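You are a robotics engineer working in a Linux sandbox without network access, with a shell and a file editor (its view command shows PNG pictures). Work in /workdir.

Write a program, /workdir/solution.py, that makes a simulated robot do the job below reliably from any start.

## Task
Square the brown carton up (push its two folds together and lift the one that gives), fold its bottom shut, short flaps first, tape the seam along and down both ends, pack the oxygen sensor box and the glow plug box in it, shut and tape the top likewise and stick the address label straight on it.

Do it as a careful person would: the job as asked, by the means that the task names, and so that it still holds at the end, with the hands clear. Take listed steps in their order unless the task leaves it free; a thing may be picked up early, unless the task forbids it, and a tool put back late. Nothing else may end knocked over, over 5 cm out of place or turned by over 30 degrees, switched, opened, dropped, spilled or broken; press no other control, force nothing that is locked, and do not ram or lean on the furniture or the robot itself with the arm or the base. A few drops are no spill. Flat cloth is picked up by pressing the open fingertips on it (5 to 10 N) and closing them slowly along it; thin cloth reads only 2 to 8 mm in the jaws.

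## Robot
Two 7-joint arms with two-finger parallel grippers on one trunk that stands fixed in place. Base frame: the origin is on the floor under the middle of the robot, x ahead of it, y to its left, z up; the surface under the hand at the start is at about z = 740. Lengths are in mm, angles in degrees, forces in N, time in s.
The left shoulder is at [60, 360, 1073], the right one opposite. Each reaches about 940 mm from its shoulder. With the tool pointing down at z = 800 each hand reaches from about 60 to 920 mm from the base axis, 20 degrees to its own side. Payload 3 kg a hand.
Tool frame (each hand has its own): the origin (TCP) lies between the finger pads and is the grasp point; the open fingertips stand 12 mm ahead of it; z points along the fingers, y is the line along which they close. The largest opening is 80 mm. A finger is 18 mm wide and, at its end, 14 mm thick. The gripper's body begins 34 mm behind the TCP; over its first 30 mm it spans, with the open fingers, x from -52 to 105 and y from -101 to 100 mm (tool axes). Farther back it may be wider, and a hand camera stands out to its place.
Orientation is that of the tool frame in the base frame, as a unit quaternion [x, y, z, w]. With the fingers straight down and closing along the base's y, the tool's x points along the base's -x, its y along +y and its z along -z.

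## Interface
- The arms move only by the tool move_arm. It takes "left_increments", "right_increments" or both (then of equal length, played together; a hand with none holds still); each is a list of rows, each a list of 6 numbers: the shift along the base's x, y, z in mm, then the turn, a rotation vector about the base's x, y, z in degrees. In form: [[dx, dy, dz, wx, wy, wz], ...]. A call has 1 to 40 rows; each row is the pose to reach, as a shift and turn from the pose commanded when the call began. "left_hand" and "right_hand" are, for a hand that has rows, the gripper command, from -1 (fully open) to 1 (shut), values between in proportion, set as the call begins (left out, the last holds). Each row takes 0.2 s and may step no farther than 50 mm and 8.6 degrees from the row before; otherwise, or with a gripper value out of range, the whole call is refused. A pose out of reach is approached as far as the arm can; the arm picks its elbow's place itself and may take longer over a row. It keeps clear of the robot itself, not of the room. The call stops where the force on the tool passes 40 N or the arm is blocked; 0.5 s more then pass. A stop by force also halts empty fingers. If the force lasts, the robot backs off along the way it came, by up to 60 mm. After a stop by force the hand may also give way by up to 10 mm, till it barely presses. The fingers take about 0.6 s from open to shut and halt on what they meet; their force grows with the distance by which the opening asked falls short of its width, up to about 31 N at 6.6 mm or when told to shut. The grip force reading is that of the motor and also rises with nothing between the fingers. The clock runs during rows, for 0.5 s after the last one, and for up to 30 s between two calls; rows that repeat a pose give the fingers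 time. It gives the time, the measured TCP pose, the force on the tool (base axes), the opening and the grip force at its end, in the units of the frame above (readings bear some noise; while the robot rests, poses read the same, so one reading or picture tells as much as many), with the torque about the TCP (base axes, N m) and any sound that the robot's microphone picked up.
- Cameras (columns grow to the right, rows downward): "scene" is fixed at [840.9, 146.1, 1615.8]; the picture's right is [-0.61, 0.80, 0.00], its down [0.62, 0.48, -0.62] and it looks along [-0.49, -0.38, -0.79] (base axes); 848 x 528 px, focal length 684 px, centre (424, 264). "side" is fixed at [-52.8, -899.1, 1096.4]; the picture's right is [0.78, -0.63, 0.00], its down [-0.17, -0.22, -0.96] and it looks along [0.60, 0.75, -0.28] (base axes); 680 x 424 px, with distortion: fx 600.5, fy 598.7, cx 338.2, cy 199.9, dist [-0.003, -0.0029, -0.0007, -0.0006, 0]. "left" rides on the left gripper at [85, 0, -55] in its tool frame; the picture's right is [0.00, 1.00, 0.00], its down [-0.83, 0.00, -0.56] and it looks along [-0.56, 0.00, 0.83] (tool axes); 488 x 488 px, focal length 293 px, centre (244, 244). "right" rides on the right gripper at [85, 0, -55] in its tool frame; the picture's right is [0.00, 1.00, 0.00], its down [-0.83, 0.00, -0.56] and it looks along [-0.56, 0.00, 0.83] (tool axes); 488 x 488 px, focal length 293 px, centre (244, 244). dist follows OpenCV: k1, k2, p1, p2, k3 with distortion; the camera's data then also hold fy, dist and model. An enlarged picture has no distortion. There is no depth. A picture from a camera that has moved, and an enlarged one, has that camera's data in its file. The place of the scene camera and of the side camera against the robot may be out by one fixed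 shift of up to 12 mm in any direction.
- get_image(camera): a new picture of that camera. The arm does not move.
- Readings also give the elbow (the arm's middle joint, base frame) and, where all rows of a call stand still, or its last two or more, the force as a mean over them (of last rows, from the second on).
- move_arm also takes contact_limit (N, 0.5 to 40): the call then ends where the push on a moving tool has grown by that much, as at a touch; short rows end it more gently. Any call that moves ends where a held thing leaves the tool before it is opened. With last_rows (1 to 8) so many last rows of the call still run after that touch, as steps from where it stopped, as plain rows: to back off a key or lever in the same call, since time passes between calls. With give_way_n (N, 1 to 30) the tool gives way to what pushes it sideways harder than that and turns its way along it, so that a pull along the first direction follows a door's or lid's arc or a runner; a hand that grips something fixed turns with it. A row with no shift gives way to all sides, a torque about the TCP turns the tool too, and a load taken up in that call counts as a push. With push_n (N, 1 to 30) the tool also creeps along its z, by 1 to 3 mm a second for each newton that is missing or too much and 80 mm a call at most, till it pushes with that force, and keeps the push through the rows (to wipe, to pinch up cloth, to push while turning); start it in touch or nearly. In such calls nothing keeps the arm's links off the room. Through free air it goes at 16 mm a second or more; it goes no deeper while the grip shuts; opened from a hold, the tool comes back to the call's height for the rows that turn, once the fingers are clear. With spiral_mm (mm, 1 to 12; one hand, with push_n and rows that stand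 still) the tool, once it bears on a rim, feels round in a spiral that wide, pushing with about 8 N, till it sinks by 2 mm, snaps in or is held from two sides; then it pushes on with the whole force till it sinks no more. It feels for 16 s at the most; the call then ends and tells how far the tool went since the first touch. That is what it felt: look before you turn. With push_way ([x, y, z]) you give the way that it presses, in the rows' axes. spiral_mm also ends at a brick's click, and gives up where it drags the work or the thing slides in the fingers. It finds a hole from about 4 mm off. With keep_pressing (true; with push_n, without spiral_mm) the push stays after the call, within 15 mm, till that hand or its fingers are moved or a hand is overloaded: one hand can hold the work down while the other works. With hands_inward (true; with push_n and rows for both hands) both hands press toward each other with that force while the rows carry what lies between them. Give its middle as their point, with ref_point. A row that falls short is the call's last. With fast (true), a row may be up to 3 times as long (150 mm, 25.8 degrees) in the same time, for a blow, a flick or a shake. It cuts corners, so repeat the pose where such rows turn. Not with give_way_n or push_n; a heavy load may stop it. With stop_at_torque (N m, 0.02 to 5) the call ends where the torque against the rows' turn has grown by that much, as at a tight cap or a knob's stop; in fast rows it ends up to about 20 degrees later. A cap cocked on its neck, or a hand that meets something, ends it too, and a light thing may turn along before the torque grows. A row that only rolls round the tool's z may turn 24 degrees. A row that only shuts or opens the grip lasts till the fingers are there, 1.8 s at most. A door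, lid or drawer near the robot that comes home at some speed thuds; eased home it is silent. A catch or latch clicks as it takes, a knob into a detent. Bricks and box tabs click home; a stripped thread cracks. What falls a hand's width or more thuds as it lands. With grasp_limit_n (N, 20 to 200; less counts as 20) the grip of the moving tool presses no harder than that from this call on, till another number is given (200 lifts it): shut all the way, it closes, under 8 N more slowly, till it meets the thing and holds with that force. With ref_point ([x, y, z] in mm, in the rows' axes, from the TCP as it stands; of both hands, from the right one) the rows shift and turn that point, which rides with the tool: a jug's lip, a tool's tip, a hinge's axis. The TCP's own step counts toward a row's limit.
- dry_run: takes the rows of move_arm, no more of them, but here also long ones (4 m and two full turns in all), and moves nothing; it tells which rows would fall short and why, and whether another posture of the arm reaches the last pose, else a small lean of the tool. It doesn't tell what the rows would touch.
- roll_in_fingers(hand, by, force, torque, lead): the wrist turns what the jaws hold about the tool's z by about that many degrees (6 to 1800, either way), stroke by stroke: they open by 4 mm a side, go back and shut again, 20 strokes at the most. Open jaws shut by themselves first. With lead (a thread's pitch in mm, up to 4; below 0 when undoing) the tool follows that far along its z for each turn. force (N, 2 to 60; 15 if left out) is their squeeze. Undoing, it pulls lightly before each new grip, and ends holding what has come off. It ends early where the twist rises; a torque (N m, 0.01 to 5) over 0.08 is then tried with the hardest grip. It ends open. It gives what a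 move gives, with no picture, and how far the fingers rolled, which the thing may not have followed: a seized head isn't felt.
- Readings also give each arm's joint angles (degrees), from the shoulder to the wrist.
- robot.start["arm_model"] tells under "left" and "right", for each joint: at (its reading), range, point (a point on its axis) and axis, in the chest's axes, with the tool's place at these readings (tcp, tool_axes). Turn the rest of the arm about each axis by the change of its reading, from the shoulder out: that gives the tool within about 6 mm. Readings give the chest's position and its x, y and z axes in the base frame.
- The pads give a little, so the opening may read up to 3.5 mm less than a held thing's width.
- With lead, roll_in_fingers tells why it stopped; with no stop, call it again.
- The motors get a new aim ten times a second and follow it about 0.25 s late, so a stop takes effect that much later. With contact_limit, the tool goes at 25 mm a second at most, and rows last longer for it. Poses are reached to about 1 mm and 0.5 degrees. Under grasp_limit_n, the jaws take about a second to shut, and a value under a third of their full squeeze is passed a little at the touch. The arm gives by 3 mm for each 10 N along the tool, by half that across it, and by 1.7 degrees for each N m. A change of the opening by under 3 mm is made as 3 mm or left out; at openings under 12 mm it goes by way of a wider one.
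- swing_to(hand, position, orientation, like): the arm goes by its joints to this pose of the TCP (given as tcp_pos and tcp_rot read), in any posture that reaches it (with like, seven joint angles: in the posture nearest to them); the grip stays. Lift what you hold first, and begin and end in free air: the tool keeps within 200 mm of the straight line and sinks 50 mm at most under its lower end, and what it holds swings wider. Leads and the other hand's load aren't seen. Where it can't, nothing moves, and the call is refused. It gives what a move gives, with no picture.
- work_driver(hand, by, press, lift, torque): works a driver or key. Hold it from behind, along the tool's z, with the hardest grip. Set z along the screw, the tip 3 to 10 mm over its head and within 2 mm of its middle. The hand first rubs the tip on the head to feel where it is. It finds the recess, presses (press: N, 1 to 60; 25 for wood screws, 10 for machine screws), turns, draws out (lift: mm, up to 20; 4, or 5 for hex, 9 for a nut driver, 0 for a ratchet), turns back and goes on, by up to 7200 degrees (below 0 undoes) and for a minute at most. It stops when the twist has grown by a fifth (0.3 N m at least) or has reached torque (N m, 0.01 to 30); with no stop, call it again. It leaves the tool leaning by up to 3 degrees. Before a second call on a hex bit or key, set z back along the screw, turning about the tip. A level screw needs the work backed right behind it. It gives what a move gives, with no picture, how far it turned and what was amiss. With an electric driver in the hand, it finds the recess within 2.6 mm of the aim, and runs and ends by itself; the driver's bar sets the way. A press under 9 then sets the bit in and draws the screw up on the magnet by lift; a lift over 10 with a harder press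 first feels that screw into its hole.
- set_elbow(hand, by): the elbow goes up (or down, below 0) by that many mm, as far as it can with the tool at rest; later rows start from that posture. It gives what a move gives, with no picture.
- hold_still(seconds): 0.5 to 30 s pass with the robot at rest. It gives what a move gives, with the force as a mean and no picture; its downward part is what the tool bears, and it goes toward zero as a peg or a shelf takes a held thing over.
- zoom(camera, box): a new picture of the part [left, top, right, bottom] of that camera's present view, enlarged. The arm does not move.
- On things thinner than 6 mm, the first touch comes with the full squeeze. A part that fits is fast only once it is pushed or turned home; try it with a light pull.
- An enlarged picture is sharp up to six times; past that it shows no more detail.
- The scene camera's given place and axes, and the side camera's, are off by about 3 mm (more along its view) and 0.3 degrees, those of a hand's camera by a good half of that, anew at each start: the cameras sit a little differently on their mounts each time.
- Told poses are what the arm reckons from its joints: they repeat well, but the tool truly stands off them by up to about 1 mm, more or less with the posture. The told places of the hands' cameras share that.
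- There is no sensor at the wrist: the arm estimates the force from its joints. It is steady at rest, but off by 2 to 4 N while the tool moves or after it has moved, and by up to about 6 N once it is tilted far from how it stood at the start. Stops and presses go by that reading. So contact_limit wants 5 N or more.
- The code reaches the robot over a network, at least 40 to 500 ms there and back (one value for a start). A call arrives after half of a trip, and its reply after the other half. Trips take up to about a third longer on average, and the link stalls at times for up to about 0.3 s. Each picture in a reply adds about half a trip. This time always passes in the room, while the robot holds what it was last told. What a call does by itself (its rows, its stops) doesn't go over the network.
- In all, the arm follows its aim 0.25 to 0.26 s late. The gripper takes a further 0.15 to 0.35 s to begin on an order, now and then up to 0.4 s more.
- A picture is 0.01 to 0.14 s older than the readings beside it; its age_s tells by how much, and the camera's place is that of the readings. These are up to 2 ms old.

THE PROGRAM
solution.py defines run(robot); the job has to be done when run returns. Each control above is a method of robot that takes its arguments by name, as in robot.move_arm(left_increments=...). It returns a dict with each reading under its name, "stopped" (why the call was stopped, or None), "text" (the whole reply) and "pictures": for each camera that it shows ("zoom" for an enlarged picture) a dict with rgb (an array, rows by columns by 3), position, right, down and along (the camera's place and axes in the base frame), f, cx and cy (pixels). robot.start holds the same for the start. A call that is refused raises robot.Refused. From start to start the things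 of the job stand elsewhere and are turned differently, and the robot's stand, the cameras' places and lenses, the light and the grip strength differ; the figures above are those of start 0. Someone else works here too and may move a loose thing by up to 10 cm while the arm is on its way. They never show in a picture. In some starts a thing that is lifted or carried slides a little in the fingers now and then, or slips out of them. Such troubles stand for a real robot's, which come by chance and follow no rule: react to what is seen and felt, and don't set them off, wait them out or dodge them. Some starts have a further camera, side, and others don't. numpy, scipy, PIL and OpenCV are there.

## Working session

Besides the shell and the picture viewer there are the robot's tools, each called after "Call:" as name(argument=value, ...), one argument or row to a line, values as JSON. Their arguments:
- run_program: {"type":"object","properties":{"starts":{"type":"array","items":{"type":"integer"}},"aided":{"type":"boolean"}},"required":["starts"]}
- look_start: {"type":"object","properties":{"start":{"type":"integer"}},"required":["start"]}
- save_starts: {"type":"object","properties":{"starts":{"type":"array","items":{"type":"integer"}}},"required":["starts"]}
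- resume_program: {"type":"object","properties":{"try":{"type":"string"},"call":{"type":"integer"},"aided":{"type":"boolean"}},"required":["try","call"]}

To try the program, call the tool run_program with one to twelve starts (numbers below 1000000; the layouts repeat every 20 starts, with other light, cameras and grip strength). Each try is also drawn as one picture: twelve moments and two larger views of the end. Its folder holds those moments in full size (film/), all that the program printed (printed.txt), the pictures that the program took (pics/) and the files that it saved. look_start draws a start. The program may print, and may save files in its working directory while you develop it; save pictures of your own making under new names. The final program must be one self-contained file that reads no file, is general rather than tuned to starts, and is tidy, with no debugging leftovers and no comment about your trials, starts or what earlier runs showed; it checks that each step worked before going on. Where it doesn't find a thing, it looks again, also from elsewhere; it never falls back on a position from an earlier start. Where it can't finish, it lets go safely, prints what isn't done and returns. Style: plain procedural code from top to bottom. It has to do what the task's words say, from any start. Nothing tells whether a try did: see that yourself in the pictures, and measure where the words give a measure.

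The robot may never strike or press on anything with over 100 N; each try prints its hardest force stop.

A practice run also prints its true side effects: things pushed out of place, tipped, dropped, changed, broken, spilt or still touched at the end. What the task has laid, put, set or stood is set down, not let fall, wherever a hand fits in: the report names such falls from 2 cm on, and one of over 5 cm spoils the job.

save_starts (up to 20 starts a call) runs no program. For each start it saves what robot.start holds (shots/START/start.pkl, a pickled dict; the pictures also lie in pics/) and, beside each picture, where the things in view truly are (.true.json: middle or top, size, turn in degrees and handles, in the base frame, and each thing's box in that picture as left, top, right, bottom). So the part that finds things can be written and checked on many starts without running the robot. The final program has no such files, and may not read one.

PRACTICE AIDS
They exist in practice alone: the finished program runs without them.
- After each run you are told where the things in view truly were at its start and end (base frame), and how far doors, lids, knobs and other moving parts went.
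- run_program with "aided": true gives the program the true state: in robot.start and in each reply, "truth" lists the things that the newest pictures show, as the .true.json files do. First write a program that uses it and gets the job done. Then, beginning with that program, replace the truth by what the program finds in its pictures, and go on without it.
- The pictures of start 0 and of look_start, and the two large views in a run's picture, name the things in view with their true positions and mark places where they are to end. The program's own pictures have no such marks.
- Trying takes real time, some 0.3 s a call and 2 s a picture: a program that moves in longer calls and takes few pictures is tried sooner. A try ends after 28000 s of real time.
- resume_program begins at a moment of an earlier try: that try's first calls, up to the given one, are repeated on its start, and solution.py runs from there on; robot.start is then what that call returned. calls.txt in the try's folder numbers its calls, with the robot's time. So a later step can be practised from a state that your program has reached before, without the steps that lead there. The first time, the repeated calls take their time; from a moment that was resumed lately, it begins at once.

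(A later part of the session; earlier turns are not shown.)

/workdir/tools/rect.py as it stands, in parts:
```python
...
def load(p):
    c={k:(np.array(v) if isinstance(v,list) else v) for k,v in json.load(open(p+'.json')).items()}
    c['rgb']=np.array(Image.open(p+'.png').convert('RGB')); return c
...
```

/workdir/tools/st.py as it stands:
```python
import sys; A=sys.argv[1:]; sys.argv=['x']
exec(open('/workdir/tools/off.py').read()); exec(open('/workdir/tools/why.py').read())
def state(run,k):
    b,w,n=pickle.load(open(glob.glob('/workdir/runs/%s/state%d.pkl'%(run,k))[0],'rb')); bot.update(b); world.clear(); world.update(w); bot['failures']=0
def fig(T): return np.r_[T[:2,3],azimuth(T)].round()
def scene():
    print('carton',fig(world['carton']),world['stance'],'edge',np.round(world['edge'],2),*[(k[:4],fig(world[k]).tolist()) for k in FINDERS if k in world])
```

Call:
run_program(
  starts=[90,91,92,95,96,97,98,99,113,114,134,100],
)

```text
start 90: the program ran to its end; ended at 1481 s after 511 calls; force stops 0; side effects: none; picture: runs/129_start90/film.png
truly, at the start (base frame, mm): brown carton middle [447.0, -186.0, 742.0], turned -67.0 degrees; oxygen sensor box middle [509.0, 26.0, 760.0], turned -41.0 degrees; brown carton inside top [406.0, -203.0, 828.0], turned -67.0 degrees; glow plug box middle [555.0, 184.0, 757.0], turned -22.0 degrees; address label middle [698.0, -22.0, 815.0], turned -112.0 degrees; brown carton back top flap middle [601.0, -304.0, 752.0], turned to 0.0 degrees (shut 90.0, open 0.0); brown carton right top flap middle [611.0, -338.0, 745.0], turned to -0.0 degrees (shut 90.0, open 0.0); brown carton back wall middle [515.0, -342.0, 752.0], turned to 178.0 degrees (shut 90.0, open 0.0); brown carton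 right wall middle [529.0, -374.0, 745.0], turned to 2.0 degrees (shut 90.0, open 0.0); brown carton back bottom flap middle [429.0, -379.0, 752.0], turned to 0.0 degrees (shut 90.0, open 0.0); brown carton right bottom flap middle [446.0, -410.0, 745.0], turned to -0.0 degrees (shut 90.0, open 0.0); brown carton front top flap middle [534.0, -148.0, 742.0], turned to 0.0 degrees (shut 90.0, open 0.0); leaflet middle [869.0, -356.0, 873.0], turned -93.0 degrees; brown carton left top flap middle [516.0, -118.0, 749.0], turned to 0.0 degrees (shut 90.0, open 0.0); brown carton left wall middle [433.0, -154.0, 749.0], turned to 2.0 degrees (shut 90.0, open 0.0); brown carton front bottom flap middle [361.0, -223.0, 742.0], turned to 0.0 degrees (shut 90.0, open 0.0)
truly, at the end (base frame, mm): brown carton middle [506.0, -166.0, 792.0], turned 26.0 degrees; oxygen sensor box middle [545.0, -248.0, 764.0], turned 116.0 degrees; brown carton inside top [544.0, -244.0, 748.0], turned 26.0 degrees; glow plug box middle [546.0, -247.0, 801.0], turned -65.0 degrees; address label middle [562.0, -282.0, 845.0], turned -64.0 degrees; brown carton back top flap middle [564.0, -283.0, 843.0], turned to 90.5 degrees (shut 90.0, open 0.0); brown carton left top flap middle [473.0, -278.0, 834.0], turned to 97.4 degrees (shut 90.0, open 0.0)
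truly, parts that move: brown carton back top flap turns from 90 (shut) to 0 (open) degrees: 0 at the start, -11.7 to 90.6 on the way, 90.5 at the end; brown carton right top flap turns from 90 (shut) to 0 (open) degrees: -0 at the start, -0.1 to 169.9 on the way, 96 at the end; brown carton back wall turns from 90 (shut) to 0 (open) degrees: 178 at the start, 45 to 178 on the way, 90.6 at the end; brown carton right wall turns from 90 (shut) to 0 (open) degrees: 2 at the start, 2 to 135 on the way, 89.4 at the end; brown carton back bottom flap turns from 90 (shut) to 0 (open) degrees: 0 at the start, -12.3 to 90.7 on the way, 90.2 at the end; brown carton right bottom flap turns from 90 (shut) to 0 (open) degrees: -0 at the start, -0 to 172 on the way, 93.2 at the end; brown carton front top flap turns from 90 (shut) to 0 (open) degrees: 0 at the start, -11.9 to 90.6 on the way, 90.6 at the end; brown carton left top flap turns from 90 (shut) to 0 (open) degrees: 0 at the start, 0 to 172 on the way, 97.4 at the end
the label lies 1 degrees off straight
the carton is packed, taped and labelled

start 91: the program ran to its end; ended at 1725 s after 572 calls; force stops 1, the hardest at 40 N; side effects: none; picture: runs/129_start91/film.png
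truly, at the start (base frame, mm): brown carton middle [528.0, -78.0, 742.0], turned -74.0 degrees; oxygen sensor box middle [412.0, 158.0, 760.0], turned -156.0 degrees; brown carton inside top [485.0, -90.0, 828.0], turned -74.0 degrees; glow plug box middle [393.0, 301.0, 757.0], turned -35.0 degrees; address label middle [589.0, 176.0, 815.0], turned -69.0 degrees; label feeder middle [613.0, 185.0, 777.0], turned -69.0 degrees; brown carton back wall middle [573.0, -242.0, 752.0], turned to 178.0 degrees (shut 90.0, open 0.0); brown carton right wall middle [583.0, -276.0, 745.0], turned to 2.0 degrees (shut 90.0, open 0.0); brown carton back top flap middle [664.0, -217.0, 752.0], turned to 0.0 degrees (shut 90.0, open 0.0); brown carton back bottom flap middle [483.0, -267.0, 752.0], turned to 0.0 degrees (shut 90.0, open 0.0); brown carton right top flap middle [669.0, -252.0, 745.0], turned to -0.0 degrees (shut 90.0, open 0.0); brown carton right bottom flap middle [496.0, -300.0, 745.0], turned to -0.0 degrees (shut 90.0, open 0.0); red tape gun middle [564.0, -483.0, 769.0], turned 25.0 degrees; brown carton front top flap middle [618.0, -53.0, 742.0], turned to 0.0 degrees (shut 90.0, open 0.0); brown carton left wall middle [518.0, -45.0, 749.0], turned to 2.0 degrees (shut 90.0, open 0.0); brown carton front bottom flap middle [437.0, -104.0, 742.0], turned to 0.0 degrees (shut 90.0, open 0.0)
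truly, at the end (base frame, mm): brown carton middle [515.0, -54.0, 792.0], turned 41.0 degrees; oxygen sensor box middle [578.0, -124.0, 764.0], turned 130.0 degrees; brown carton inside top [571.0, -120.0, 748.0], turned 41.0 degrees; glow plug box middle [577.0, -122.0, 801.0], turned -49.0 degrees; address label middle [596.0, -148.0, 844.0], turned -48.0 degrees
truly, parts that move: brown carton back wall turns from 90 (shut) to 0 (open) degrees: 178 at the start, 45 to 178 on the way, 90.2 at the end; brown carton right wall turns from 90 (shut) to 0 (open) degrees: 2 at the start, 2 to 135 on the way, 89.8 at the end; brown carton back top flap turns from 90 (shut) to 0 (open) degrees: 0 at the start, -12 to 90.7 on the way, 90.7 at the end; brown carton back bottom flap turns from 90 (shut) to 0 (open) degrees: 0 at the start, -11.7 to 90.7 on the way, 90.2 at the end; brown carton right top flap turns from 90 (shut) to 0 (open) degrees: -0 at the start, -0.2 to 172 on the way, 98.3 at the end; brown carton right bottom flap turns from 90 (shut) to 0 (open) degrees: -0 at the start, -0 to 172 on the way, 94.2 at the end; brown carton front top flap turns from 90 (shut) to 0 (open) degrees: 0 at the start, -12 to 90.7 on the way, 90.7 at the end; brown carton left wall turns from 90 (shut) to 0 (open) degrees: 2 at the start, 2 to 135 on the way, 89.8 at the end
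trouble: stopped in row 18 (right hand): the force on the tool passed its limit at 40 N (the readings are from after the stop); the commanded pose is now the measured one
the label lies 0 degrees off straight
the carton is packed, taped and labelled

start 92: the program ran to its end; ended at 1462 s after 515 calls; force stops 0; side effects: none; picture: runs/129_start92/film.png
truly, at the start (base frame, mm): oxygen sensor box middle [313.0, -8.0, 760.0], turned -40.0 degrees; brown carton inside top [332.0, -262.0, 828.0], turned -83.0 degrees; glow plug box middle [445.0, 140.0, 757.0], turned -141.0 degrees; address label middle [548.0, -33.0, 815.0], turned -73.0 degrees; label feeder middle [573.0, -26.0, 777.0], turned -73.0 degrees; brown carton back top flap middle [489.0, -414.0, 752.0], turned to 0.0 degrees (shut 90.0, open 0.0); brown carton right top flap middle [490.0, -449.0, 745.0], turned to -0.0 degrees (shut 90.0, open 0.0); brown carton back wall middle [396.0, -425.0, 752.0], turned to 178.0 degrees (shut 90.0, open 0.0); brown carton right wall middle [400.0, -460.0, 745.0], turned to 2.0 degrees (shut 90.0, open 0.0); red tape gun middle [470.0, -649.0, 769.0], turned 4.0 degrees; brown carton left top flap middle [461.0, -211.0, 749.0], turned to 0.0 degrees (shut 90.0, open 0.0); brown carton back bottom flap middle [303.0, -436.0, 752.0], turned to 0.0 degrees (shut 90.0, open 0.0); brown carton right bottom flap middle [311.0, -470.0, 745.0], turned to -0.0 degrees (shut 90.0, open 0.0); leaflet middle [776.0, -371.0, 873.0], turned -90.0 degrees; brown carton front top flap middle [469.0, -245.0, 742.0], turned to 0.0 degrees (shut 90.0, open 0.0); brown carton left wall middle [372.0, -221.0, 749.0], turned to 2.0 degrees (shut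 90.0, open 0.0)
truly, at the end (base frame, mm): brown carton middle [459.0, -206.0, 792.0], turned 30.0 degrees; oxygen sensor box middle [505.0, -289.0, 764.0], turned -60.0 degrees; brown carton inside top [502.0, -282.0, 748.0], turned 30.0 degrees; glow plug box middle [500.0, -280.0, 801.0], turned 119.0 degrees; address label middle [524.0, -323.0, 845.0], turned -60.0 degrees; brown carton back top flap middle [526.0, -318.0, 843.0], turned to 90.5 degrees (shut 90.0, open 0.0); brown carton left top flap middle [434.0, -320.0, 834.0], turned to 97.2 degrees (shut 90.0, open 0.0); brown carton back wall middle [547.0, -356.0, 792.0], turned to 91.2 degrees (shut 90.0, open 0.0)
truly, parts that move: brown carton back top flap turns from 90 (shut) to 0 (open) degrees: 0 at the start, -12.1 to 90.6 on the way, 90.5 at the end; brown carton right top flap turns from 90 (shut) to 0 (open) degrees: -0 at the start, -0.2 to 172 on the way, 96.7 at the end; brown carton back wall turns from 90 (shut) to 0 (open) degrees: 178 at the start, 45 to 178 on the way, 91.2 at the end; brown carton right wall turns from 90 (shut) to 0 (open) degrees: 2 at the start, 2 to 135 on the way, 88.8 at the end; brown carton left top flap turns from 90 (shut) to 0 (open) degrees: 0 at the start, 0 to 172 on the way, 97.2 at the end; brown carton back bottom flap turns from 90 (shut) to 0 (open) degrees: 0 at the start, -11.8 to 90.6 on the way, 90.1 at the end; brown carton right bottom flap turns from 90 (shut) to 0 (open) degrees: -0 at the start, -0 to 172 on the way, 93.2 at the end; brown carton front top flap turns from 90 (shut) to 0 (open) degrees: 0 at the start, -12 to 90.6 on the way, 90.5 at the end
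the label lies 0 degrees off straight
the carton is packed, taped and labelled

start 95: the program ran to its end; ended at 1413 s after 523 calls; force stops 0; side effects: none; picture: runs/129_start95/film.png
truly, at the start (base frame, mm): brown carton middle [454.0, -128.0, 742.0], turned -111.0 degrees; oxygen sensor box middle [447.0, 225.0, 760.0], turned -96.0 degrees; brown carton inside top [412.0, -112.0, 828.0], turned -111.0 degrees; glow plug box middle [320.0, 209.0, 757.0], turned 68.0 degrees; address label middle [584.0, 118.0, 815.0], turned -62.0 degrees; label feeder middle [607.0, 130.0, 777.0], turned -62.0 degrees; brown carton back top flap middle [479.0, -321.0, 752.0], turned to 0.0 degrees (shut 90.0, open 0.0); brown carton front top flap middle [541.0, -163.0, 742.0], turned to 0.0 degrees (shut 90.0, open 0.0); brown carton left top flap middle [550.0, -128.0, 749.0], turned to 0.0 degrees (shut 90.0, open 0.0); brown carton back wall middle [392.0, -286.0, 752.0], turned to 178.0 degrees (shut 90.0, open 0.0); brown carton right top flap middle [462.0, -352.0, 745.0], turned to -0.0 degrees (shut 90.0, open 0.0); brown carton left wall middle [467.0, -95.0, 749.0], turned to 2.0 degrees (shut 90.0, open 0.0); brown carton right wall middle [379.0, -319.0, 745.0], turned to 2.0 degrees (shut 90.0, open 0.0); leaflet middle [779.0, -188.0, 873.0], turned -93.0 degrees; brown carton back bottom flap middle [304.0, -252.0, 752.0], turned to 0.0 degrees (shut 90.0, open 0.0); brown carton front bottom flap middle [366.0, -94.0, 742.0], turned to 0.0 degrees (shut 90.0, open 0.0)
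truly, at the end (base frame, mm): brown carton middle [465.0, -39.0, 792.0], turned 41.0 degrees; oxygen sensor box middle [526.0, -110.0, 764.0], turned 131.0 degrees; brown carton inside top [523.0, -104.0, 748.0], turned 41.0 degrees; glow plug box middle [514.0, -98.0, 801.0], turned 131.0 degrees; address label middle [554.0, -135.0, 845.0], turned -49.0 degrees; red tape gun middle [547.0, -537.0, 769.0], turned 19.0 degrees
truly, parts that move: brown carton back top flap turns from 90 (shut) to 0 (open) degrees: 0 at the start, -12.2 to 90.7 on the way, 90.6 at the end; brown carton front top flap turns from 90 (shut) to 0 (open) degrees: 0 at the start, -12.1 to 90.7 on the way, 90.6 at the end; brown carton left top flap turns from 90 (shut) to 0 (open) degrees: 0 at the start, 0 to 172 on the way, 96.8 at the end; brown carton back wall turns from 90 (shut) to 0 (open) degrees: 178 at the start, 45 to 178 on the way, 89.9 at the end; brown carton right top flap turns from 90 (shut) to 0 (open) degrees: -0 at the start, -0 to 170.3 on the way, 97 at the end; brown carton left wall turns from 90 (shut) to 0 (open) degrees: 2 at the start, 2 to 135 on the way, 90.1 at the end; brown carton right wall turns from 90 (shut) to 0 (open) degrees: 2 at the start, 2 to 135 on the way, 90.1 at the end; brown carton back bottom flap turns from 90 (shut) to 0 (open) degrees: 0 at the start, -13.2 to 90.7 on the way, 90.2 at the end
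the label lies 0 degrees off straight
the carton is packed, taped and labelled

start 96: the program ran to its end; ended at 1435 s after 554 calls; force stops 0; side effects: none; picture: runs/129_start96/film.png
truly, at the start (base frame, mm): brown carton middle [421.0, -102.0, 742.0], turned -85.0 degrees; oxygen sensor box middle [357.0, 129.0, 760.0], turned -177.0 degrees; brown carton inside top [377.0, -106.0, 828.0], turned -85.0 degrees; glow plug box middle [296.0, 239.0, 757.0], turned 77.0 degrees; address label middle [485.0, 140.0, 815.0], turned -90.0 degrees; leaflet middle [769.0, -200.0, 873.0], turned -90.0 degrees; brown carton back top flap middle [531.0, -262.0, 752.0], turned to 0.0 degrees (shut 90.0, open 0.0); brown carton right top flap middle [530.0, -298.0, 745.0], turned to -0.0 degrees (shut 90.0, open 0.0); label feeder middle [511.0, 140.0, 777.0], turned -90.0 degrees; brown carton front top flap middle [515.0, -93.0, 742.0], turned to 0.0 degrees (shut 90.0, open 0.0); brown carton back wall middle [437.0, -271.0, 752.0], turned to 178.0 degrees (shut 90.0, open 0.0); brown carton right wall middle [441.0, -306.0, 745.0], turned to 2.0 degrees (shut 90.0, open 0.0); brown carton left top flap middle [507.0, -59.0, 749.0], turned to 0.0 degrees (shut 90.0, open 0.0); brown carton left wall middle [418.0, -67.0, 749.0], turned to 2.0 degrees (shut 90.0, open 0.0); brown carton back bottom flap middle [344.0, -280.0, 752.0], turned to 0.0 degrees (shut 90.0, open 0.0); brown carton right bottom flap middle [351.0, -315.0, 745.0], turned to -0.0 degrees (shut 90.0, open 0.0)
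truly, at the end (base frame, mm): brown carton middle [398.0, -152.0, 792.0], turned 52.0 degrees; oxygen sensor box middle [478.0, -214.0, 764.0], turned 142.0 degrees; brown carton inside top [466.0, -206.0, 748.0], turned 52.0 degrees; glow plug box middle [464.0, -202.0, 801.0], turned 142.0 degrees; address label middle [498.0, -232.0, 845.0], turned -38.0 degrees; red tape gun middle [386.0, -534.0, 769.0], turned 11.0 degrees
truly, parts that move: brown carton back top flap turns from 90 (shut) to 0 (open) degrees: 0 at the start, -12.2 to 90.6 on the way, 90.5 at the end; brown carton right top flap turns from 90 (shut) to 0 (open) degrees: -0 at the start, -0.1 to 171 on the way, 95.6 at the end; brown carton front top flap turns from 90 (shut) to 0 (open) degrees: 0 at the start, -12.2 to 90.6 on the way, 90.6 at the end; brown carton back wall turns from 90 (shut) to 0 (open) degrees: 178 at the start, 45 to 178 on the way, 90.3 at the end; brown carton right wall turns from 90 (shut) to 0 (open) degrees: 2 at the start, 2 to 135 on the way, 89.7 at the end; brown carton left top flap turns from 90 (shut) to 0 (open) degrees: 0 at the start, 0 to 172 on the way, 96.3 at the end; brown carton left wall turns from 90 (shut) to 0 (open) degrees: 2 at the start, 2 to 135 on the way, 89.7 at the end; brown carton back bottom flap turns from 90 (shut) to 0 (open) degrees: 0 at the start, -11.9 to 90.7 on the way, 90.2 at the end
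the label lies 1 degrees off straight
the carton is packed, taped and labelled

start 97: the program ran to its end; ended at 1390 s after 532 calls; force stops 0; side effects: none; picture: runs/129_start97/film.png
truly, at the start (base frame, mm): brown carton middle [523.0, -149.0, 742.0], turned -64.0 degrees; oxygen sensor box middle [486.0, 51.0, 760.0], turned 7.0 degrees; brown carton inside top [483.0, -169.0, 828.0], turned -64.0 degrees; glow plug box middle [563.0, 216.0, 757.0], turned -93.0 degrees; address label middle [696.0, 103.0, 815.0], turned -75.0 degrees; brown carton left bottom flap middle [427.0, -157.0, 749.0], turned to 0.0 degrees (shut 90.0, open 0.0); brown carton front bottom flap middle [439.0, -190.0, 742.0], turned to 0.0 degrees (shut 90.0, open 0.0); brown carton left wall middle [508.0, -117.0, 749.0], turned to 2.0 degrees (shut 90.0, open 0.0); label feeder middle [721.0, 110.0, 777.0], turned -75.0 degrees; brown carton back bottom flap middle [514.0, -343.0, 752.0], turned to 0.0 degrees (shut 90.0, open 0.0); brown carton back wall middle [598.0, -301.0, 752.0], turned to 178.0 degrees (shut 90.0, open 0.0); brown carton right bottom flap middle [533.0, -372.0, 745.0], turned to -0.0 degrees (shut 90.0, open 0.0); brown carton left top flap middle [588.0, -77.0, 749.0], turned to 0.0 degrees (shut 90.0, open 0.0); brown carton front top flap middle [607.0, -107.0, 742.0], turned to 0.0 degrees (shut 90.0, open 0.0); brown carton right wall middle [614.0, -333.0, 745.0], turned to 2.0 degrees (shut 90.0, open 0.0); brown carton back top flap middle [683.0, -260.0, 752.0], turned to 0.0 degrees (shut 90.0, open 0.0)
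truly, at the end (base frame, mm): brown carton middle [525.0, -110.0, 792.0], turned 36.0 degrees; oxygen sensor box middle [574.0, -177.0, 764.0], turned 126.0 degrees; brown carton inside top [576.0, -181.0, 748.0], turned 36.0 degrees; glow plug box middle [575.0, -179.0, 801.0], turned -53.0 degrees; address label middle [602.0, -216.0, 845.0], turned -55.0 degrees
truly, parts that move: brown carton left bottom flap turns from 90 (shut) to 0 (open) degrees: 0 at the start, 0 to 172 on the way, 91.7 at the end; brown carton front bottom flap turns from 90 (shut) to 0 (open) degrees: 0 at the start, -11.3 to 90.5 on the way, 90 at the end; brown carton left wall turns from 90 (shut) to 0 (open) degrees: 2 at the start, 2 to 135 on the way, 88.5 at the end; brown carton back bottom flap turns from 90 (shut) to 0 (open) degrees: 0 at the start, -11.8 to 90.5 on the way, 90 at the end; brown carton back wall turns from 90 (shut) to 0 (open) degrees: 178 at the start, 45 to 178 on the way, 91.5 at the end; brown carton right bottom flap turns from 90 (shut) to 0 (open) degrees: -0 at the start, -0 to 172 on the way, 92 at the end; brown carton left top flap turns from 90 (shut) to 0 (open) degrees: 0 at the start, 0 to 172 on the way, 96.7 at the end; brown carton front top flap turns from 90 (shut) to 0 (open) degrees: 0 at the start, -12.1 to 90.5 on the way, 90.5 at the end
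the label lies 0 degrees off straight
the carton is packed, taped and labelled

start 98: the program ran to its end; ended at 1409 s after 528 calls; force stops 0; side effects: none; picture: runs/129_start98/film.png
truly, at the start (base frame, mm): brown carton middle [418.0, -136.0, 742.0], turned -70.0 degrees; oxygen sensor box middle [374.0, 71.0, 760.0], turned -9.0 degrees; brown carton inside top [376.0, -152.0, 828.0], turned -70.0 degrees; glow plug box middle [391.0, 190.0, 757.0], turned -175.0 degrees; address label middle [571.0, 81.0, 815.0], turned -101.0 degrees; brown carton back wall middle [476.0, -296.0, 752.0], turned to 178.0 degrees (shut 90.0, open 0.0); brown carton back top flap middle [564.0, -264.0, 752.0], turned to 0.0 degrees (shut 90.0, open 0.0); brown carton right wall middle [488.0, -329.0, 745.0], turned to 2.0 degrees (shut 90.0, open 0.0); brown carton right top flap middle [573.0, -298.0, 745.0], turned to -0.0 degrees (shut 90.0, open 0.0); brown carton back bottom flap middle [388.0, -328.0, 752.0], turned to 0.0 degrees (shut 90.0, open 0.0); brown carton right bottom flap middle [404.0, -360.0, 745.0], turned to -0.0 degrees (shut 90.0, open 0.0); label feeder middle [596.0, 76.0, 777.0], turned -101.0 degrees; brown carton front top flap middle [506.0, -104.0, 742.0], turned to 0.0 degrees (shut 90.0, open 0.0); brown carton left wall middle [406.0, -103.0, 749.0], turned to 2.0 degrees (shut 90.0, open 0.0); brown carton front bottom flap middle [330.0, -169.0, 742.0], turned to 0.0 degrees (shut 90.0, open 0.0); brown carton left top flap middle [490.0, -72.0, 749.0], turned to 0.0 degrees (shut 90.0, open 0.0)
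truly, at the end (base frame, mm): brown carton middle [500.0, -100.0, 792.0], turned 36.0 degrees; oxygen sensor box middle [556.0, -178.0, 764.0], turned -54.0 degrees; brown carton inside top [551.0, -170.0, 748.0], turned 36.0 degrees; glow plug box middle [557.0, -179.0, 801.0], turned 126.0 degrees; address label middle [574.0, -205.0, 845.0], turned -53.0 degrees; red tape gun middle [513.0, -545.0, 769.0], turned 8.0 degrees
truly, parts that move: brown carton back wall turns from 90 (shut) to 0 (open) degrees: 178 at the start, 45 to 178 on the way, 90.1 at the end; brown carton back top flap turns from 90 (shut) to 0 (open) degrees: 0 at the start, -12.1 to 90.7 on the way, 90.6 at the end; brown carton right wall turns from 90 (shut) to 0 (open) degrees: 2 at the start, 2 to 135 on the way, 89.9 at the end; brown carton right top flap turns from 90 (shut) to 0 (open) degrees: -0 at the start, -0.1 to 172 on the way, 96.5 at the end; brown carton back bottom flap turns from 90 (shut) to 0 (open) degrees: 0 at the start, -11.9 to 90.7 on the way, 90.2 at the end; brown carton right bottom flap turns from 90 (shut) to 0 (open) degrees: -0 at the start, -0 to 172 on the way, 92.2 at the end; brown carton front top flap turns from 90 (shut) to 0 (open) degrees: 0 at the start, -12 to 90.7 on the way, 90.6 at the end; brown carton left wall turns from 90 (shut) to 0 (open) degrees: 2 at the start, 2 to 135 on the way, 89.9 at the end
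the label lies 0 degrees off straight
the carton is packed, taped and labelled

start 99: the program ran to its end; ended at 1496 s after 530 calls; force stops 0; side effects: none; picture: runs/129_start99/film.png
truly, at the start (base frame, mm): brown carton middle [486.0, -234.0, 742.0], turned -107.0 degrees; oxygen sensor box middle [317.0, -47.0, 760.0], turned 95.0 degrees; brown carton inside top [443.0, -221.0, 828.0], turned -107.0 degrees; glow plug box middle [367.0, 128.0, 757.0], turned -38.0 degrees; address label middle [523.0, 0.0, 815.0], turned -66.0 degrees; brown carton back wall middle [437.0, -396.0, 752.0], turned to 178.0 degrees (shut 90.0, open 0.0); brown carton back bottom flap middle [347.0, -369.0, 752.0], turned to 0.0 degrees (shut 90.0, open 0.0); brown carton right wall middle [426.0, -430.0, 745.0], turned to 2.0 degrees (shut 90.0, open 0.0); brown carton right bottom flap middle [340.0, -404.0, 745.0], turned to -0.0 degrees (shut 90.0, open 0.0); brown carton back top flap middle [527.0, -424.0, 752.0], turned to 0.0 degrees (shut 90.0, open 0.0); brown carton right top flap middle [513.0, -456.0, 745.0], turned to -0.0 degrees (shut 90.0, open 0.0); label feeder middle [547.0, 11.0, 777.0], turned -66.0 degrees; brown carton front bottom flap middle [396.0, -207.0, 742.0], turned to 0.0 degrees (shut 90.0, open 0.0); brown carton left wall middle [496.0, -200.0, 749.0], turned to 2.0 degrees (shut 90.0, open 0.0); brown carton left bottom flap middle [410.0, -174.0, 749.0], turned to 0.0 degrees (shut 90.0, open 0.0); brown carton front top flap middle [576.0, -261.0, 742.0], turned to 0.0 degrees (shut 90.0, open 0.0)
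truly, at the end (base frame, mm): brown carton middle [509.0, -144.0, 792.0], turned 29.0 degrees; oxygen sensor box middle [556.0, -223.0, 764.0], turned 119.0 degrees; brown carton inside top [551.0, -220.0, 748.0], turned 29.0 degrees; glow plug box middle [549.0, -211.0, 801.0], turned 119.0 degrees; address label middle [569.0, -254.0, 845.0], turned -60.0 degrees
truly, parts that move: brown carton back wall turns from 90 (shut) to 0 (open) degrees: 178 at the start, 45 to 178 on the way, 90.7 at the end; brown carton back bottom flap turns from 90 (shut) to 0 (open) degrees: 0 at the start, -12.3 to 90.7 on the way, 90.1 at the end; brown carton right wall turns from 90 (shut) to 0 (open) degrees: 2 at the start, 2 to 135 on the way, 89.3 at the end; brown carton right bottom flap turns from 90 (shut) to 0 (open) degrees: -0 at the start, -0 to 172 on the way, 93.7 at the end; brown carton back top flap turns from 90 (shut) to 0 (open) degrees: 0 at the start, -12.5 to 90.6 on the way, 90.5 at the end; brown carton right top flap turns from 90 (shut) to 0 (open) degrees: -0 at the start, -0.3 to 172 on the way, 97.2 at the end; brown carton front bottom flap turns from 90 (shut) to 0 (open) degrees: 0 at the start, -12.9 to 90.6 on the way, 90.1 at the end; brown carton left wall turns from 90 (shut) to 0 (open) degrees: 2 at the start, 2 to 135 on the way, 89.3 at the end
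the label lies 0 degrees off straight
the carton is packed, taped and labelled

start 113: the program ran to its end; ended at 1670 s after 611 calls; force stops 0; side effects: none; picture: runs/129_start113/film.png
truly, at the start (base frame, mm): oxygen sensor box middle [311.0, 43.0, 760.0], turned -88.0 degrees; brown carton inside top [332.0, -179.0, 828.0], turned -91.0 degrees; glow plug box middle [403.0, 194.0, 757.0], turned 64.0 degrees; address label middle [516.0, 165.0, 815.0], turned -99.0 degrees; brown carton back top flap middle [468.0, -351.0, 752.0], turned to 0.0 degrees (shut 90.0, open 0.0); brown carton right top flap middle [464.0, -386.0, 745.0], turned to -0.0 degrees (shut 90.0, open 0.0); label feeder middle [541.0, 161.0, 777.0], turned -99.0 degrees; brown carton back wall middle [374.0, -350.0, 752.0], turned to 178.0 degrees (shut 90.0, open 0.0); brown carton right wall middle [374.0, -385.0, 745.0], turned to 2.0 degrees (shut 90.0, open 0.0); brown carton front top flap middle [471.0, -181.0, 742.0], turned to 0.0 degrees (shut 90.0, open 0.0); red tape gun middle [474.0, -628.0, 769.0], turned 18.0 degrees; brown carton left top flap middle [467.0, -146.0, 749.0], turned to 0.0 degrees (shut 90.0, open 0.0); leaflet middle [829.0, -150.0, 873.0], turned -88.0 degrees; brown carton back bottom flap middle [280.0, -349.0, 752.0], turned to 0.0 degrees (shut 90.0, open 0.0); brown carton right bottom flap middle [284.0, -384.0, 745.0], turned to -0.0 degrees (shut 90.0, open 0.0); brown carton left wall middle [377.0, -145.0, 749.0], turned to 2.0 degrees (shut 90.0, open 0.0)
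truly, at the end (base frame, mm): brown carton middle [505.0, -64.0, 792.0], turned 38.0 degrees; oxygen sensor box middle [568.0, -138.0, 764.0], turned -52.0 degrees; brown carton inside top [559.0, -132.0, 748.0], turned 38.0 degrees; glow plug box middle [561.0, -140.0, 801.0], turned 128.0 degrees; address label middle [586.0, -165.0, 845.0], turned -51.0 degrees; red tape gun middle [476.0, -627.0, 769.0], turned 19.0 degrees
truly, parts that move: brown carton back top flap turns from 90 (shut) to 0 (open) degrees: 0 at the start, -11.9 to 90.6 on the way, 90.6 at the end; brown carton right top flap turns from 90 (shut) to 0 (open) degrees: -0 at the start, -0 to 172 on the way, 96.6 at the end; brown carton back wall turns from 90 (shut) to 0 (open) degrees: 178 at the start, 45 to 178 on the way, 90.4 at the end; brown carton right wall turns from 90 (shut) to 0 (open) degrees: 2 at the start, 2 to 135 on the way, 89.6 at the end; brown carton front top flap turns from 90 (shut) to 0 (open) degrees: 0 at the start, -11.6 to 90.6 on the way, 90.6 at the end; brown carton left top flap turns from 90 (shut) to 0 (open) degrees: 0 at the start, 0 to 172 on the way, 96.5 at the end; brown carton back bottom flap turns from 90 (shut) to 0 (open) degrees: 0 at the start, -12.5 to 90.7 on the way, 90.2 at the end; brown carton right bottom flap turns from 90 (shut) to 0 (open) degrees: -0 at the start, -0 to 172 on the way, 92.9 at the end
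trouble: stopped (right hand): the held thing left the tool; the commanded pose is now the measured one
trouble: stopped (right hand): the held thing left the tool; the commanded pose is now the measured one
the label lies 0 degrees off straight
the carton is packed, taped and labelled

start 114: the program ran to its end; ended at 1515 s after 513 calls; force stops 0; side effects: none; picture: runs/129_start114/film.png
truly, at the start (base frame, mm): brown carton middle [619.0, -208.0, 742.0], turned -78.0 degrees; oxygen sensor box middle [654.0, 48.0, 760.0], turned -149.0 degrees; brown carton inside top [576.0, -217.0, 828.0], turned -78.0 degrees; glow plug box middle [631.0, 187.0, 757.0], turned -78.0 degrees; address label middle [863.0, -2.0, 815.0], turned -91.0 degrees; brown carton back bottom flap middle [563.0, -393.0, 752.0], turned to 0.0 degrees (shut 90.0, open 0.0); brown carton right bottom flap middle [574.0, -427.0, 745.0], turned to -0.0 degrees (shut 90.0, open 0.0); brown carton back wall middle [655.0, -374.0, 752.0], turned to 178.0 degrees (shut 90.0, open 0.0); brown carton front bottom flap middle [527.0, -227.0, 742.0], turned to 0.0 degrees (shut 90.0, open 0.0); brown carton right wall middle [662.0, -408.0, 745.0], turned to 2.0 degrees (shut 90.0, open 0.0); brown carton left bottom flap middle [524.0, -192.0, 749.0], turned to 0.0 degrees (shut 90.0, open 0.0); brown carton left wall middle [612.0, -173.0, 749.0], turned to 2.0 degrees (shut 90.0, open 0.0); brown carton back top flap middle [747.0, -354.0, 752.0], turned to 0.0 degrees (shut 90.0, open 0.0); brown carton right top flap middle [750.0, -389.0, 745.0], turned to -0.0 degrees (shut 90.0, open 0.0); label feeder middle [889.0, -2.0, 777.0], turned -91.0 degrees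; brown carton front top flap middle [711.0, -188.0, 742.0], turned to 0.0 degrees (shut 90.0, open 0.0)
truly, at the end (base frame, mm): brown carton middle [557.0, -129.0, 792.0], turned 31.0 degrees; oxygen sensor box middle [603.0, -211.0, 764.0], turned 121.0 degrees; brown carton inside top [601.0, -204.0, 748.0], turned 31.0 degrees; glow plug box middle [594.0, -197.0, 801.0], turned 121.0 degrees; address label middle [618.0, -244.0, 845.0], turned -59.0 degrees
truly, parts that move: brown carton back bottom flap turns from 90 (shut) to 0 (open) degrees: 0 at the start, -12.2 to 90.7 on the way, 90.2 at the end; brown carton right bottom flap turns from 90 (shut) to 0 (open) degrees: -0 at the start, -0 to 172 on the way, 93.4 at the end; brown carton back wall turns from 90 (shut) to 0 (open) degrees: 178 at the start, 45 to 178 on the way, 90.2 at the end; brown carton front bottom flap turns from 90 (shut) to 0 (open) degrees: 0 at the start, -12 to 90.7 on the way, 90.2 at the end; brown carton right wall turns from 90 (shut) to 0 (open) degrees: 2 at the start, 2 to 135 on the way, 89.8 at the end; brown carton left bottom flap turns from 90 (shut) to 0 (open) degrees: 0 at the start, 0 to 172 on the way, 93 at the end; brown carton left wall turns from 90 (shut) to 0 (open) degrees: 2 at the start, 2 to 135 on the way, 89.8 at the end; brown carton back top flap turns from 90 (shut) to 0 (open) degrees: 0 at the start, -12.4 to 90.7 on the way, 90.6 at the end
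the label lies 0 degrees off straight
the carton is packed, taped and labelled

start 134: the program ran to its end; ended at 1499 s after 514 calls; force stops 0; side effects: none; picture: runs/129_start134/film.png
truly, at the start (base frame, mm): brown carton middle [619.0, -207.0, 742.0], turned -78.0 degrees; oxygen sensor box middle [654.0, 48.0, 760.0], turned -149.0 degrees; brown carton inside top [576.0, -217.0, 828.0], turned -78.0 degrees; glow plug box middle [631.0, 187.0, 757.0], turned -78.0 degrees; address label middle [863.0, -1.0, 815.0], turned -91.0 degrees; brown carton front bottom flap middle [528.0, -227.0, 742.0], turned to 0.0 degrees (shut 90.0, open 0.0); brown carton back bottom flap middle [563.0, -393.0, 752.0], turned to 0.0 degrees (shut 90.0, open 0.0); brown carton left bottom flap middle [524.0, -192.0, 749.0], turned to 0.0 degrees (shut 90.0, open 0.0); brown carton right bottom flap middle [574.0, -427.0, 745.0], turned to -0.0 degrees (shut 90.0, open 0.0); brown carton back wall middle [655.0, -373.0, 752.0], turned to 178.0 degrees (shut 90.0, open 0.0); brown carton left wall middle [612.0, -173.0, 749.0], turned to 2.0 degrees (shut 90.0, open 0.0); brown carton right wall middle [662.0, -408.0, 745.0], turned to 2.0 degrees (shut 90.0, open 0.0); brown carton left top flap middle [700.0, -154.0, 749.0], turned to 0.0 degrees (shut 90.0, open 0.0); brown carton front top flap middle [711.0, -188.0, 742.0], turned to 0.0 degrees (shut 90.0, open 0.0); brown carton back top flap middle [747.0, -354.0, 752.0], turned to 0.0 degrees (shut 90.0, open 0.0)
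truly, at the end (base frame, mm): brown carton middle [557.0, -130.0, 792.0], turned 31.0 degrees; oxygen sensor box middle [607.0, -213.0, 764.0], turned 121.0 degrees; brown carton inside top [602.0, -204.0, 748.0], turned 31.0 degrees; glow plug box middle [597.0, -196.0, 801.0], turned 121.0 degrees; address label middle [620.0, -242.0, 845.0], turned -59.0 degrees
truly, parts that move: brown carton front bottom flap turns from 90 (shut) to 0 (open) degrees: 0 at the start, -11.7 to 90.7 on the way, 90.2 at the end; brown carton back bottom flap turns from 90 (shut) to 0 (open) degrees: 0 at the start, -12 to 90.7 on the way, 90.2 at the end; brown carton left bottom flap turns from 90 (shut) to 0 (open) degrees: 0 at the start, 0 to 171.8 on the way, 93.3 at the end; brown carton right bottom flap turns from 90 (shut) to 0 (open) degrees: -0 at the start, -0 to 172 on the way, 93.8 at the end; brown carton back wall turns from 90 (shut) to 0 (open) degrees: 178 at the start, 45 to 178 on the way, 90.4 at the end; brown carton left wall turns from 90 (shut) to 0 (open) degrees: 2 at the start, 2 to 135 on the way, 89.6 at the end; brown carton right wall turns from 90 (shut) to 0 (open) degrees: 2 at the start, 2 to 135 on the way, 89.6 at the end; brown carton left top flap turns from 90 (shut) to 0 (open) degrees: 0 at the start, 0 to 172 on the way, 98.3 at the end
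the label lies 0 degrees off straight
the carton is packed, taped and labelled

start 100: the program ran to its end; ended at 961 s after 473 calls; force stops 0; side effects: order gun on the floor; picture: runs/129_start100/film.png
truly, at the start (base frame, mm): brown carton middle [370.0, -215.0, 742.0], turned -90.0 degrees; oxygen sensor box middle [353.0, -21.0, 760.0], turned 133.0 degrees; brown carton inside top [325.0, -215.0, 828.0], turned -90.0 degrees; glow plug box middle [326.0, 179.0, 757.0], turned -155.0 degrees; address label middle [485.0, 40.0, 815.0], turned -90.0 degrees; label feeder middle [511.0, 40.0, 777.0], turned -90.0 degrees; brown carton back top flap middle [464.0, -385.0, 752.0], turned to 0.0 degrees (shut 90.0, open 0.0); brown carton back wall middle [370.0, -385.0, 752.0], turned to 178.0 degrees (shut 90.0, open 0.0); brown carton right top flap middle [460.0, -420.0, 745.0], turned to -0.0 degrees (shut 90.0, open 0.0); brown carton front top flap middle [464.0, -215.0, 742.0], turned to 0.0 degrees (shut 90.0, open 0.0); brown carton left top flap middle [460.0, -180.0, 749.0], turned to 0.0 degrees (shut 90.0, open 0.0); brown carton right wall middle [370.0, -420.0, 745.0], turned to 2.0 degrees (shut 90.0, open 0.0); brown carton left wall middle [370.0, -180.0, 749.0], turned to 2.0 degrees (shut 90.0, open 0.0); brown carton back bottom flap middle [276.0, -385.0, 752.0], turned to 0.0 degrees (shut 90.0, open 0.0); leaflet middle [769.0, -300.0, 873.0], turned -90.0 degrees; brown carton right bottom flap middle [280.0, -420.0, 745.0], turned to -0.0 degrees (shut 90.0, open 0.0)
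truly, at the end (base frame, mm): brown carton middle [359.0, -142.0, 876.0], turned -136.0 degrees; oxygen sensor box middle [353.0, -21.0, 760.0], turned 133.0 degrees; brown carton inside top [420.0, -204.0, 921.0], turned -136.0 degrees; glow plug box middle [326.0, 179.0, 757.0], turned -155.0 degrees; address label middle [485.0, 40.0, 815.0], turned -90.0 degrees; brown carton back bottom flap middle [448.0, -238.0, 927.0], turned to 90.5 degrees (shut 90.0, open 0.0); brown carton right bottom flap middle [363.0, -261.0, 918.0], turned to 96.5 degrees (shut 90.0, open 0.0); brown carton back wall middle [478.0, -269.0, 876.0], turned to 91.2 degrees (shut 90.0, open 0.0); brown carton right wall middle [331.0, -291.0, 876.0], turned to 88.8 degrees (shut 90.0, open 0.0)
truly, parts that move: brown carton back top flap turns from 90 (shut) to 0 (open) degrees: 0 at the start, 0 to 1.4 on the way, 1.2 at the end; brown carton back wall turns from 90 (shut) to 0 (open) degrees: 178 at the start, 45 to 178 on the way, 91.2 at the end; brown carton right top flap turns from 90 (shut) to 0 (open) degrees: -0 at the start, -0 to -0 on the way, 0 at the end; brown carton front top flap turns from 90 (shut) to 0 (open) degrees: 0 at the start, -0.3 to 1.2 on the way, 0.6 at the end; brown carton left top flap turns from 90 (shut) to 0 (open) degrees: 0 at the start, 0 to 0 on the way, -0 at the end; brown carton right wall turns from 90 (shut) to 0 (open) degrees: 2 at the start, 2 to 135 on the way, 88.8 at the end; brown carton left wall turns from 90 (shut) to 0 (open) degrees: 2 at the start, 2 to 135 on the way, 88.8 at the end; brown carton back bottom flap turns from 90 (shut) to 0 (open) degrees: 0 at the start, -12.4 to 90.5 on the way, 90.5 at the end
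trouble: stopped (right hand): the held thing left the tool; the commanded pose is now the measured one
trouble: stopped in row 34 (right hand): the held thing left the tool; the commanded pose is now the measured one
trouble: stopped in row 1 (right hand): the held thing left the tool; the commanded pose is now the measured one
trouble: could not find the tape gun
trouble: could not find the tape gun
trouble: could not find the tape gun
trouble: could not find the tape gun
could not tape the bottom: could not find the tape gun
not done: tape the bottom, turn the carton on end, set it upright, open the top, pack the oxygen sensor box, pack the glow plug box, fold the short top flaps, fold the long top flaps, tape the top, turn the carton for the label, take the label, stick the label on, smooth the label
```

```bash
cd /workdir; cmp solution.py final_v19.py && echo same; python3 tools/strips.py /tmp/t.png '129_*' | tail -3; ls runs/129_start100 runs/129_start100/pics | head -120 | tr '\n' ' '; echo; grep -n "left the tool\|passed" runs/129_start100/calls.txt runs/129_start91/calls.txt runs/129_start113/calls.txt | cut -c1-200; sed -n 150,156p runs/129_start100/calls.txt | cut -c1-200
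```

```text
same
runs/129_start100: calls.txt film film.png pics printed.txt solution.py  runs/129_start100/pics: 000_left.json 000_left.png 000_right.json 000_right.png 000_scene.json 000_scene.png 000_side.json 000_side.png 004_left.json 004_left.png 005_right.json 005_right.png 010_left.json 010_left.png 011_right.json 011_right.png 017_left.json 017_left.png 018_right.json 018_right.png 023_left.json 023_left.png 024_right.json 024_right.png 038_left.json 038_left.png 039_right.json 039_right.png 045_left.json 045_left.png 046_right.json 046_right.png 072_left.json 072_left.png 073_right.json 073_right.png 077_right.json 077_right.png 086_left.json 086_left.png 087_right.json 087_right.png 092_left.json 092_left.png 093_right.json 093_right.png 098_left.json 098_left.png 099_right.json 099_right.png 104_left.json 104_left.png 105_right.json 105_right.png 118_left.json 118_left.png 119_right.json 119_right.png 124_left.json 124_left.png 125_right.json 125_right.png 138_left.json 138_left.png 139_right.json 139_right.png 144_left.json 144_left.png 145_right.json 145_right.png 156_left.json 156_left.png 157_right.json 157_right.png 162_left.json 162_left.png 163_right.json 163_right.png 178_left.json 178_left.png 179_right.json 179_right.png 183_left.json 183_left.png 184_right.json 184_right.png 195_left.json 195_left.png 196_right.json 196_right.png 202_right.json 202_right.png 204_right.json 204_right.png 213_left.json 213_left.png 251_left.json 251_left.png 252_right.json 252_right.png 256_left.json 256_left.png 257_right.json 257_right.png 261_left.json 261_left.png 262_right.json 262_right.png 267_left.json 267_left.png 268_right.json 
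150 409.1 s swing_to
151 412.0 s swing_to
152 412.8 s move_arm
153 412.9 s get_image
154 413.4 s get_image
155 415.2 s move_arm
156 421.5 s move_arm
```

View /workdir/runs/129_start100/film.png

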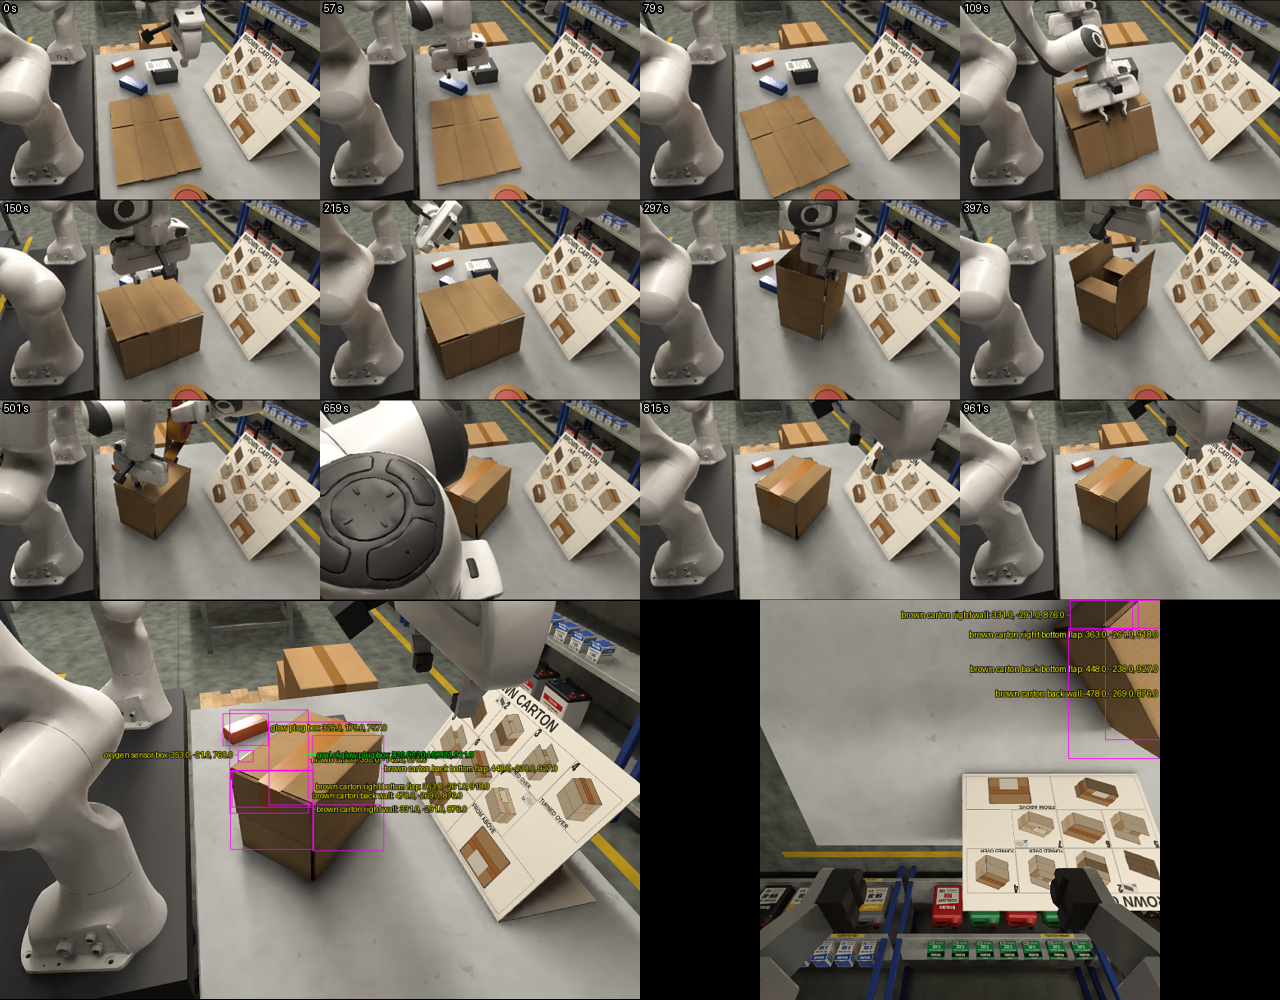

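```bash
cd /workdir && sed -n 175,345p runs/129_start100/calls.txt | awk '{printf "%s:%s:%s ", $1,int($2),substr($4,1,2)}'; echo; python3 - <<'E'
import glob,json,cv2,numpy as np
P=[p for p in sorted(glob.glob('runs/129_start100/pics/*right.png')) if int(p.split('/')[-1][:3])>=200][:20]
T=[]
for p in P:
    j=json.load(open(p[:-3]+'json')); im=cv2.resize(cv2.imread(p),(256,256),interpolation=cv2.INTER_AREA)
    cv2.putText(im,p.split('/')[-1][:3]+' '+str([int(x) for x in j['position']]),(2,12),0,0.42,(0,255,255),1); T.append(im)
while len(T)%5: T.append(T[0]*0)
cv2.imwrite('/tmp/g.png',np.vstack([np.hstack(T[i:i+5]) for i in range(0,len(T),5)]))
E
```

```text
175:474:mo 176:477:mo 177:484:sw 178:488:sw 179:489:mo 180:489:ge 181:491:mo 182:492:mo 183:495:mo 184:501:mo 185:502:mo 186:502:mo 187:503:mo 188:504:mo 189:505:mo 190:506:mo 191:507:mo 192:509:mo 193:513:mo 194:516:mo 195:519:mo 196:522:mo 197:527:mo 198:529:mo 199:531:mo 200:533:mo 201:541:mo 202:543:mo 203:547:mo 204:550:mo 205:552:sw 206:554:sw 207:556:ho 208:559:mo 209:560:mo 210:562:mo 211:564:mo 212:566:sw 213:568:sw 214:569:mo 215:569:ge 216:570:ge 217:572:sw 218:573:sw 219:574:mo 220:574:ge 221:574:ge 222:581:sw 223:584:sw 224:585:mo 225:585:ge 226:585:ge 227:591:sw 228:593:sw 229:594:mo 230:594:ge 231:595:ge 232:598:sw 233:601:sw 234:602:mo 235:602:ge 236:602:ge 237:604:sw 238:606:sw 239:606:mo 240:607:ge 241:607:ge 242:625:sw 243:626:mo 244:627:mo 245:628:mo 246:628:ge 247:638:mo 248:638:ge 249:646:mo 250:650:mo 251:651:mo 252:658:mo 253:666:mo 254:668:ho 255:669:mo 256:671:ho 257:672:mo 258:674:mo 259:676:sw 260:678:sw 261:679:mo 262:679:ge 263:679:ge 264:681:sw 265:683:sw 266:683:mo 267:683:ge 268:684:ge 269:691:sw 270:694:sw 271:695:mo 272:695:ge 273:696:ge 274:701:sw 275:703:sw 276:704:mo 277:704:ge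 278:704:ge 279:709:sw 280:711:sw 281:711:mo 282:712:ge 283:712:ge 284:714:sw 285:716:sw 286:718:mo 287:718:ge 288:718:ge 289:721:sw 290:723:sw 291:724:mo 292:724:ge 293:724:ge 294:726:sw 295:728:sw 296:730:mo 297:730:ge 298:730:ge 299:733:sw 300:734:sw 301:735:mo 302:735:ge 303:735:ge 304:737:sw 305:739:sw 306:739:mo 307:739:ge 308:740:ge 309:742:ho 310:744:mo 311:745:mo 312:747:sw 313:748:sw 314:750:mo 315:750:ge 316:750:ge 317:752:sw 318:754:sw 319:754:mo 320:754:ge 321:755:ge 322:762:sw 323:766:sw 324:766:mo 325:767:ge 326:767:ge 327:773:sw 328:775:sw 329:776:mo 330:776:ge 331:777:ge 332:781:sw 333:783:sw 334:784:mo 335:784:ge 336:785:ge 337:787:sw 338:788:sw 339:789:mo 340:789:ge 341:790:ge 342:792:sw 343:794:sw 344:795:mo 345:795:ge 
```

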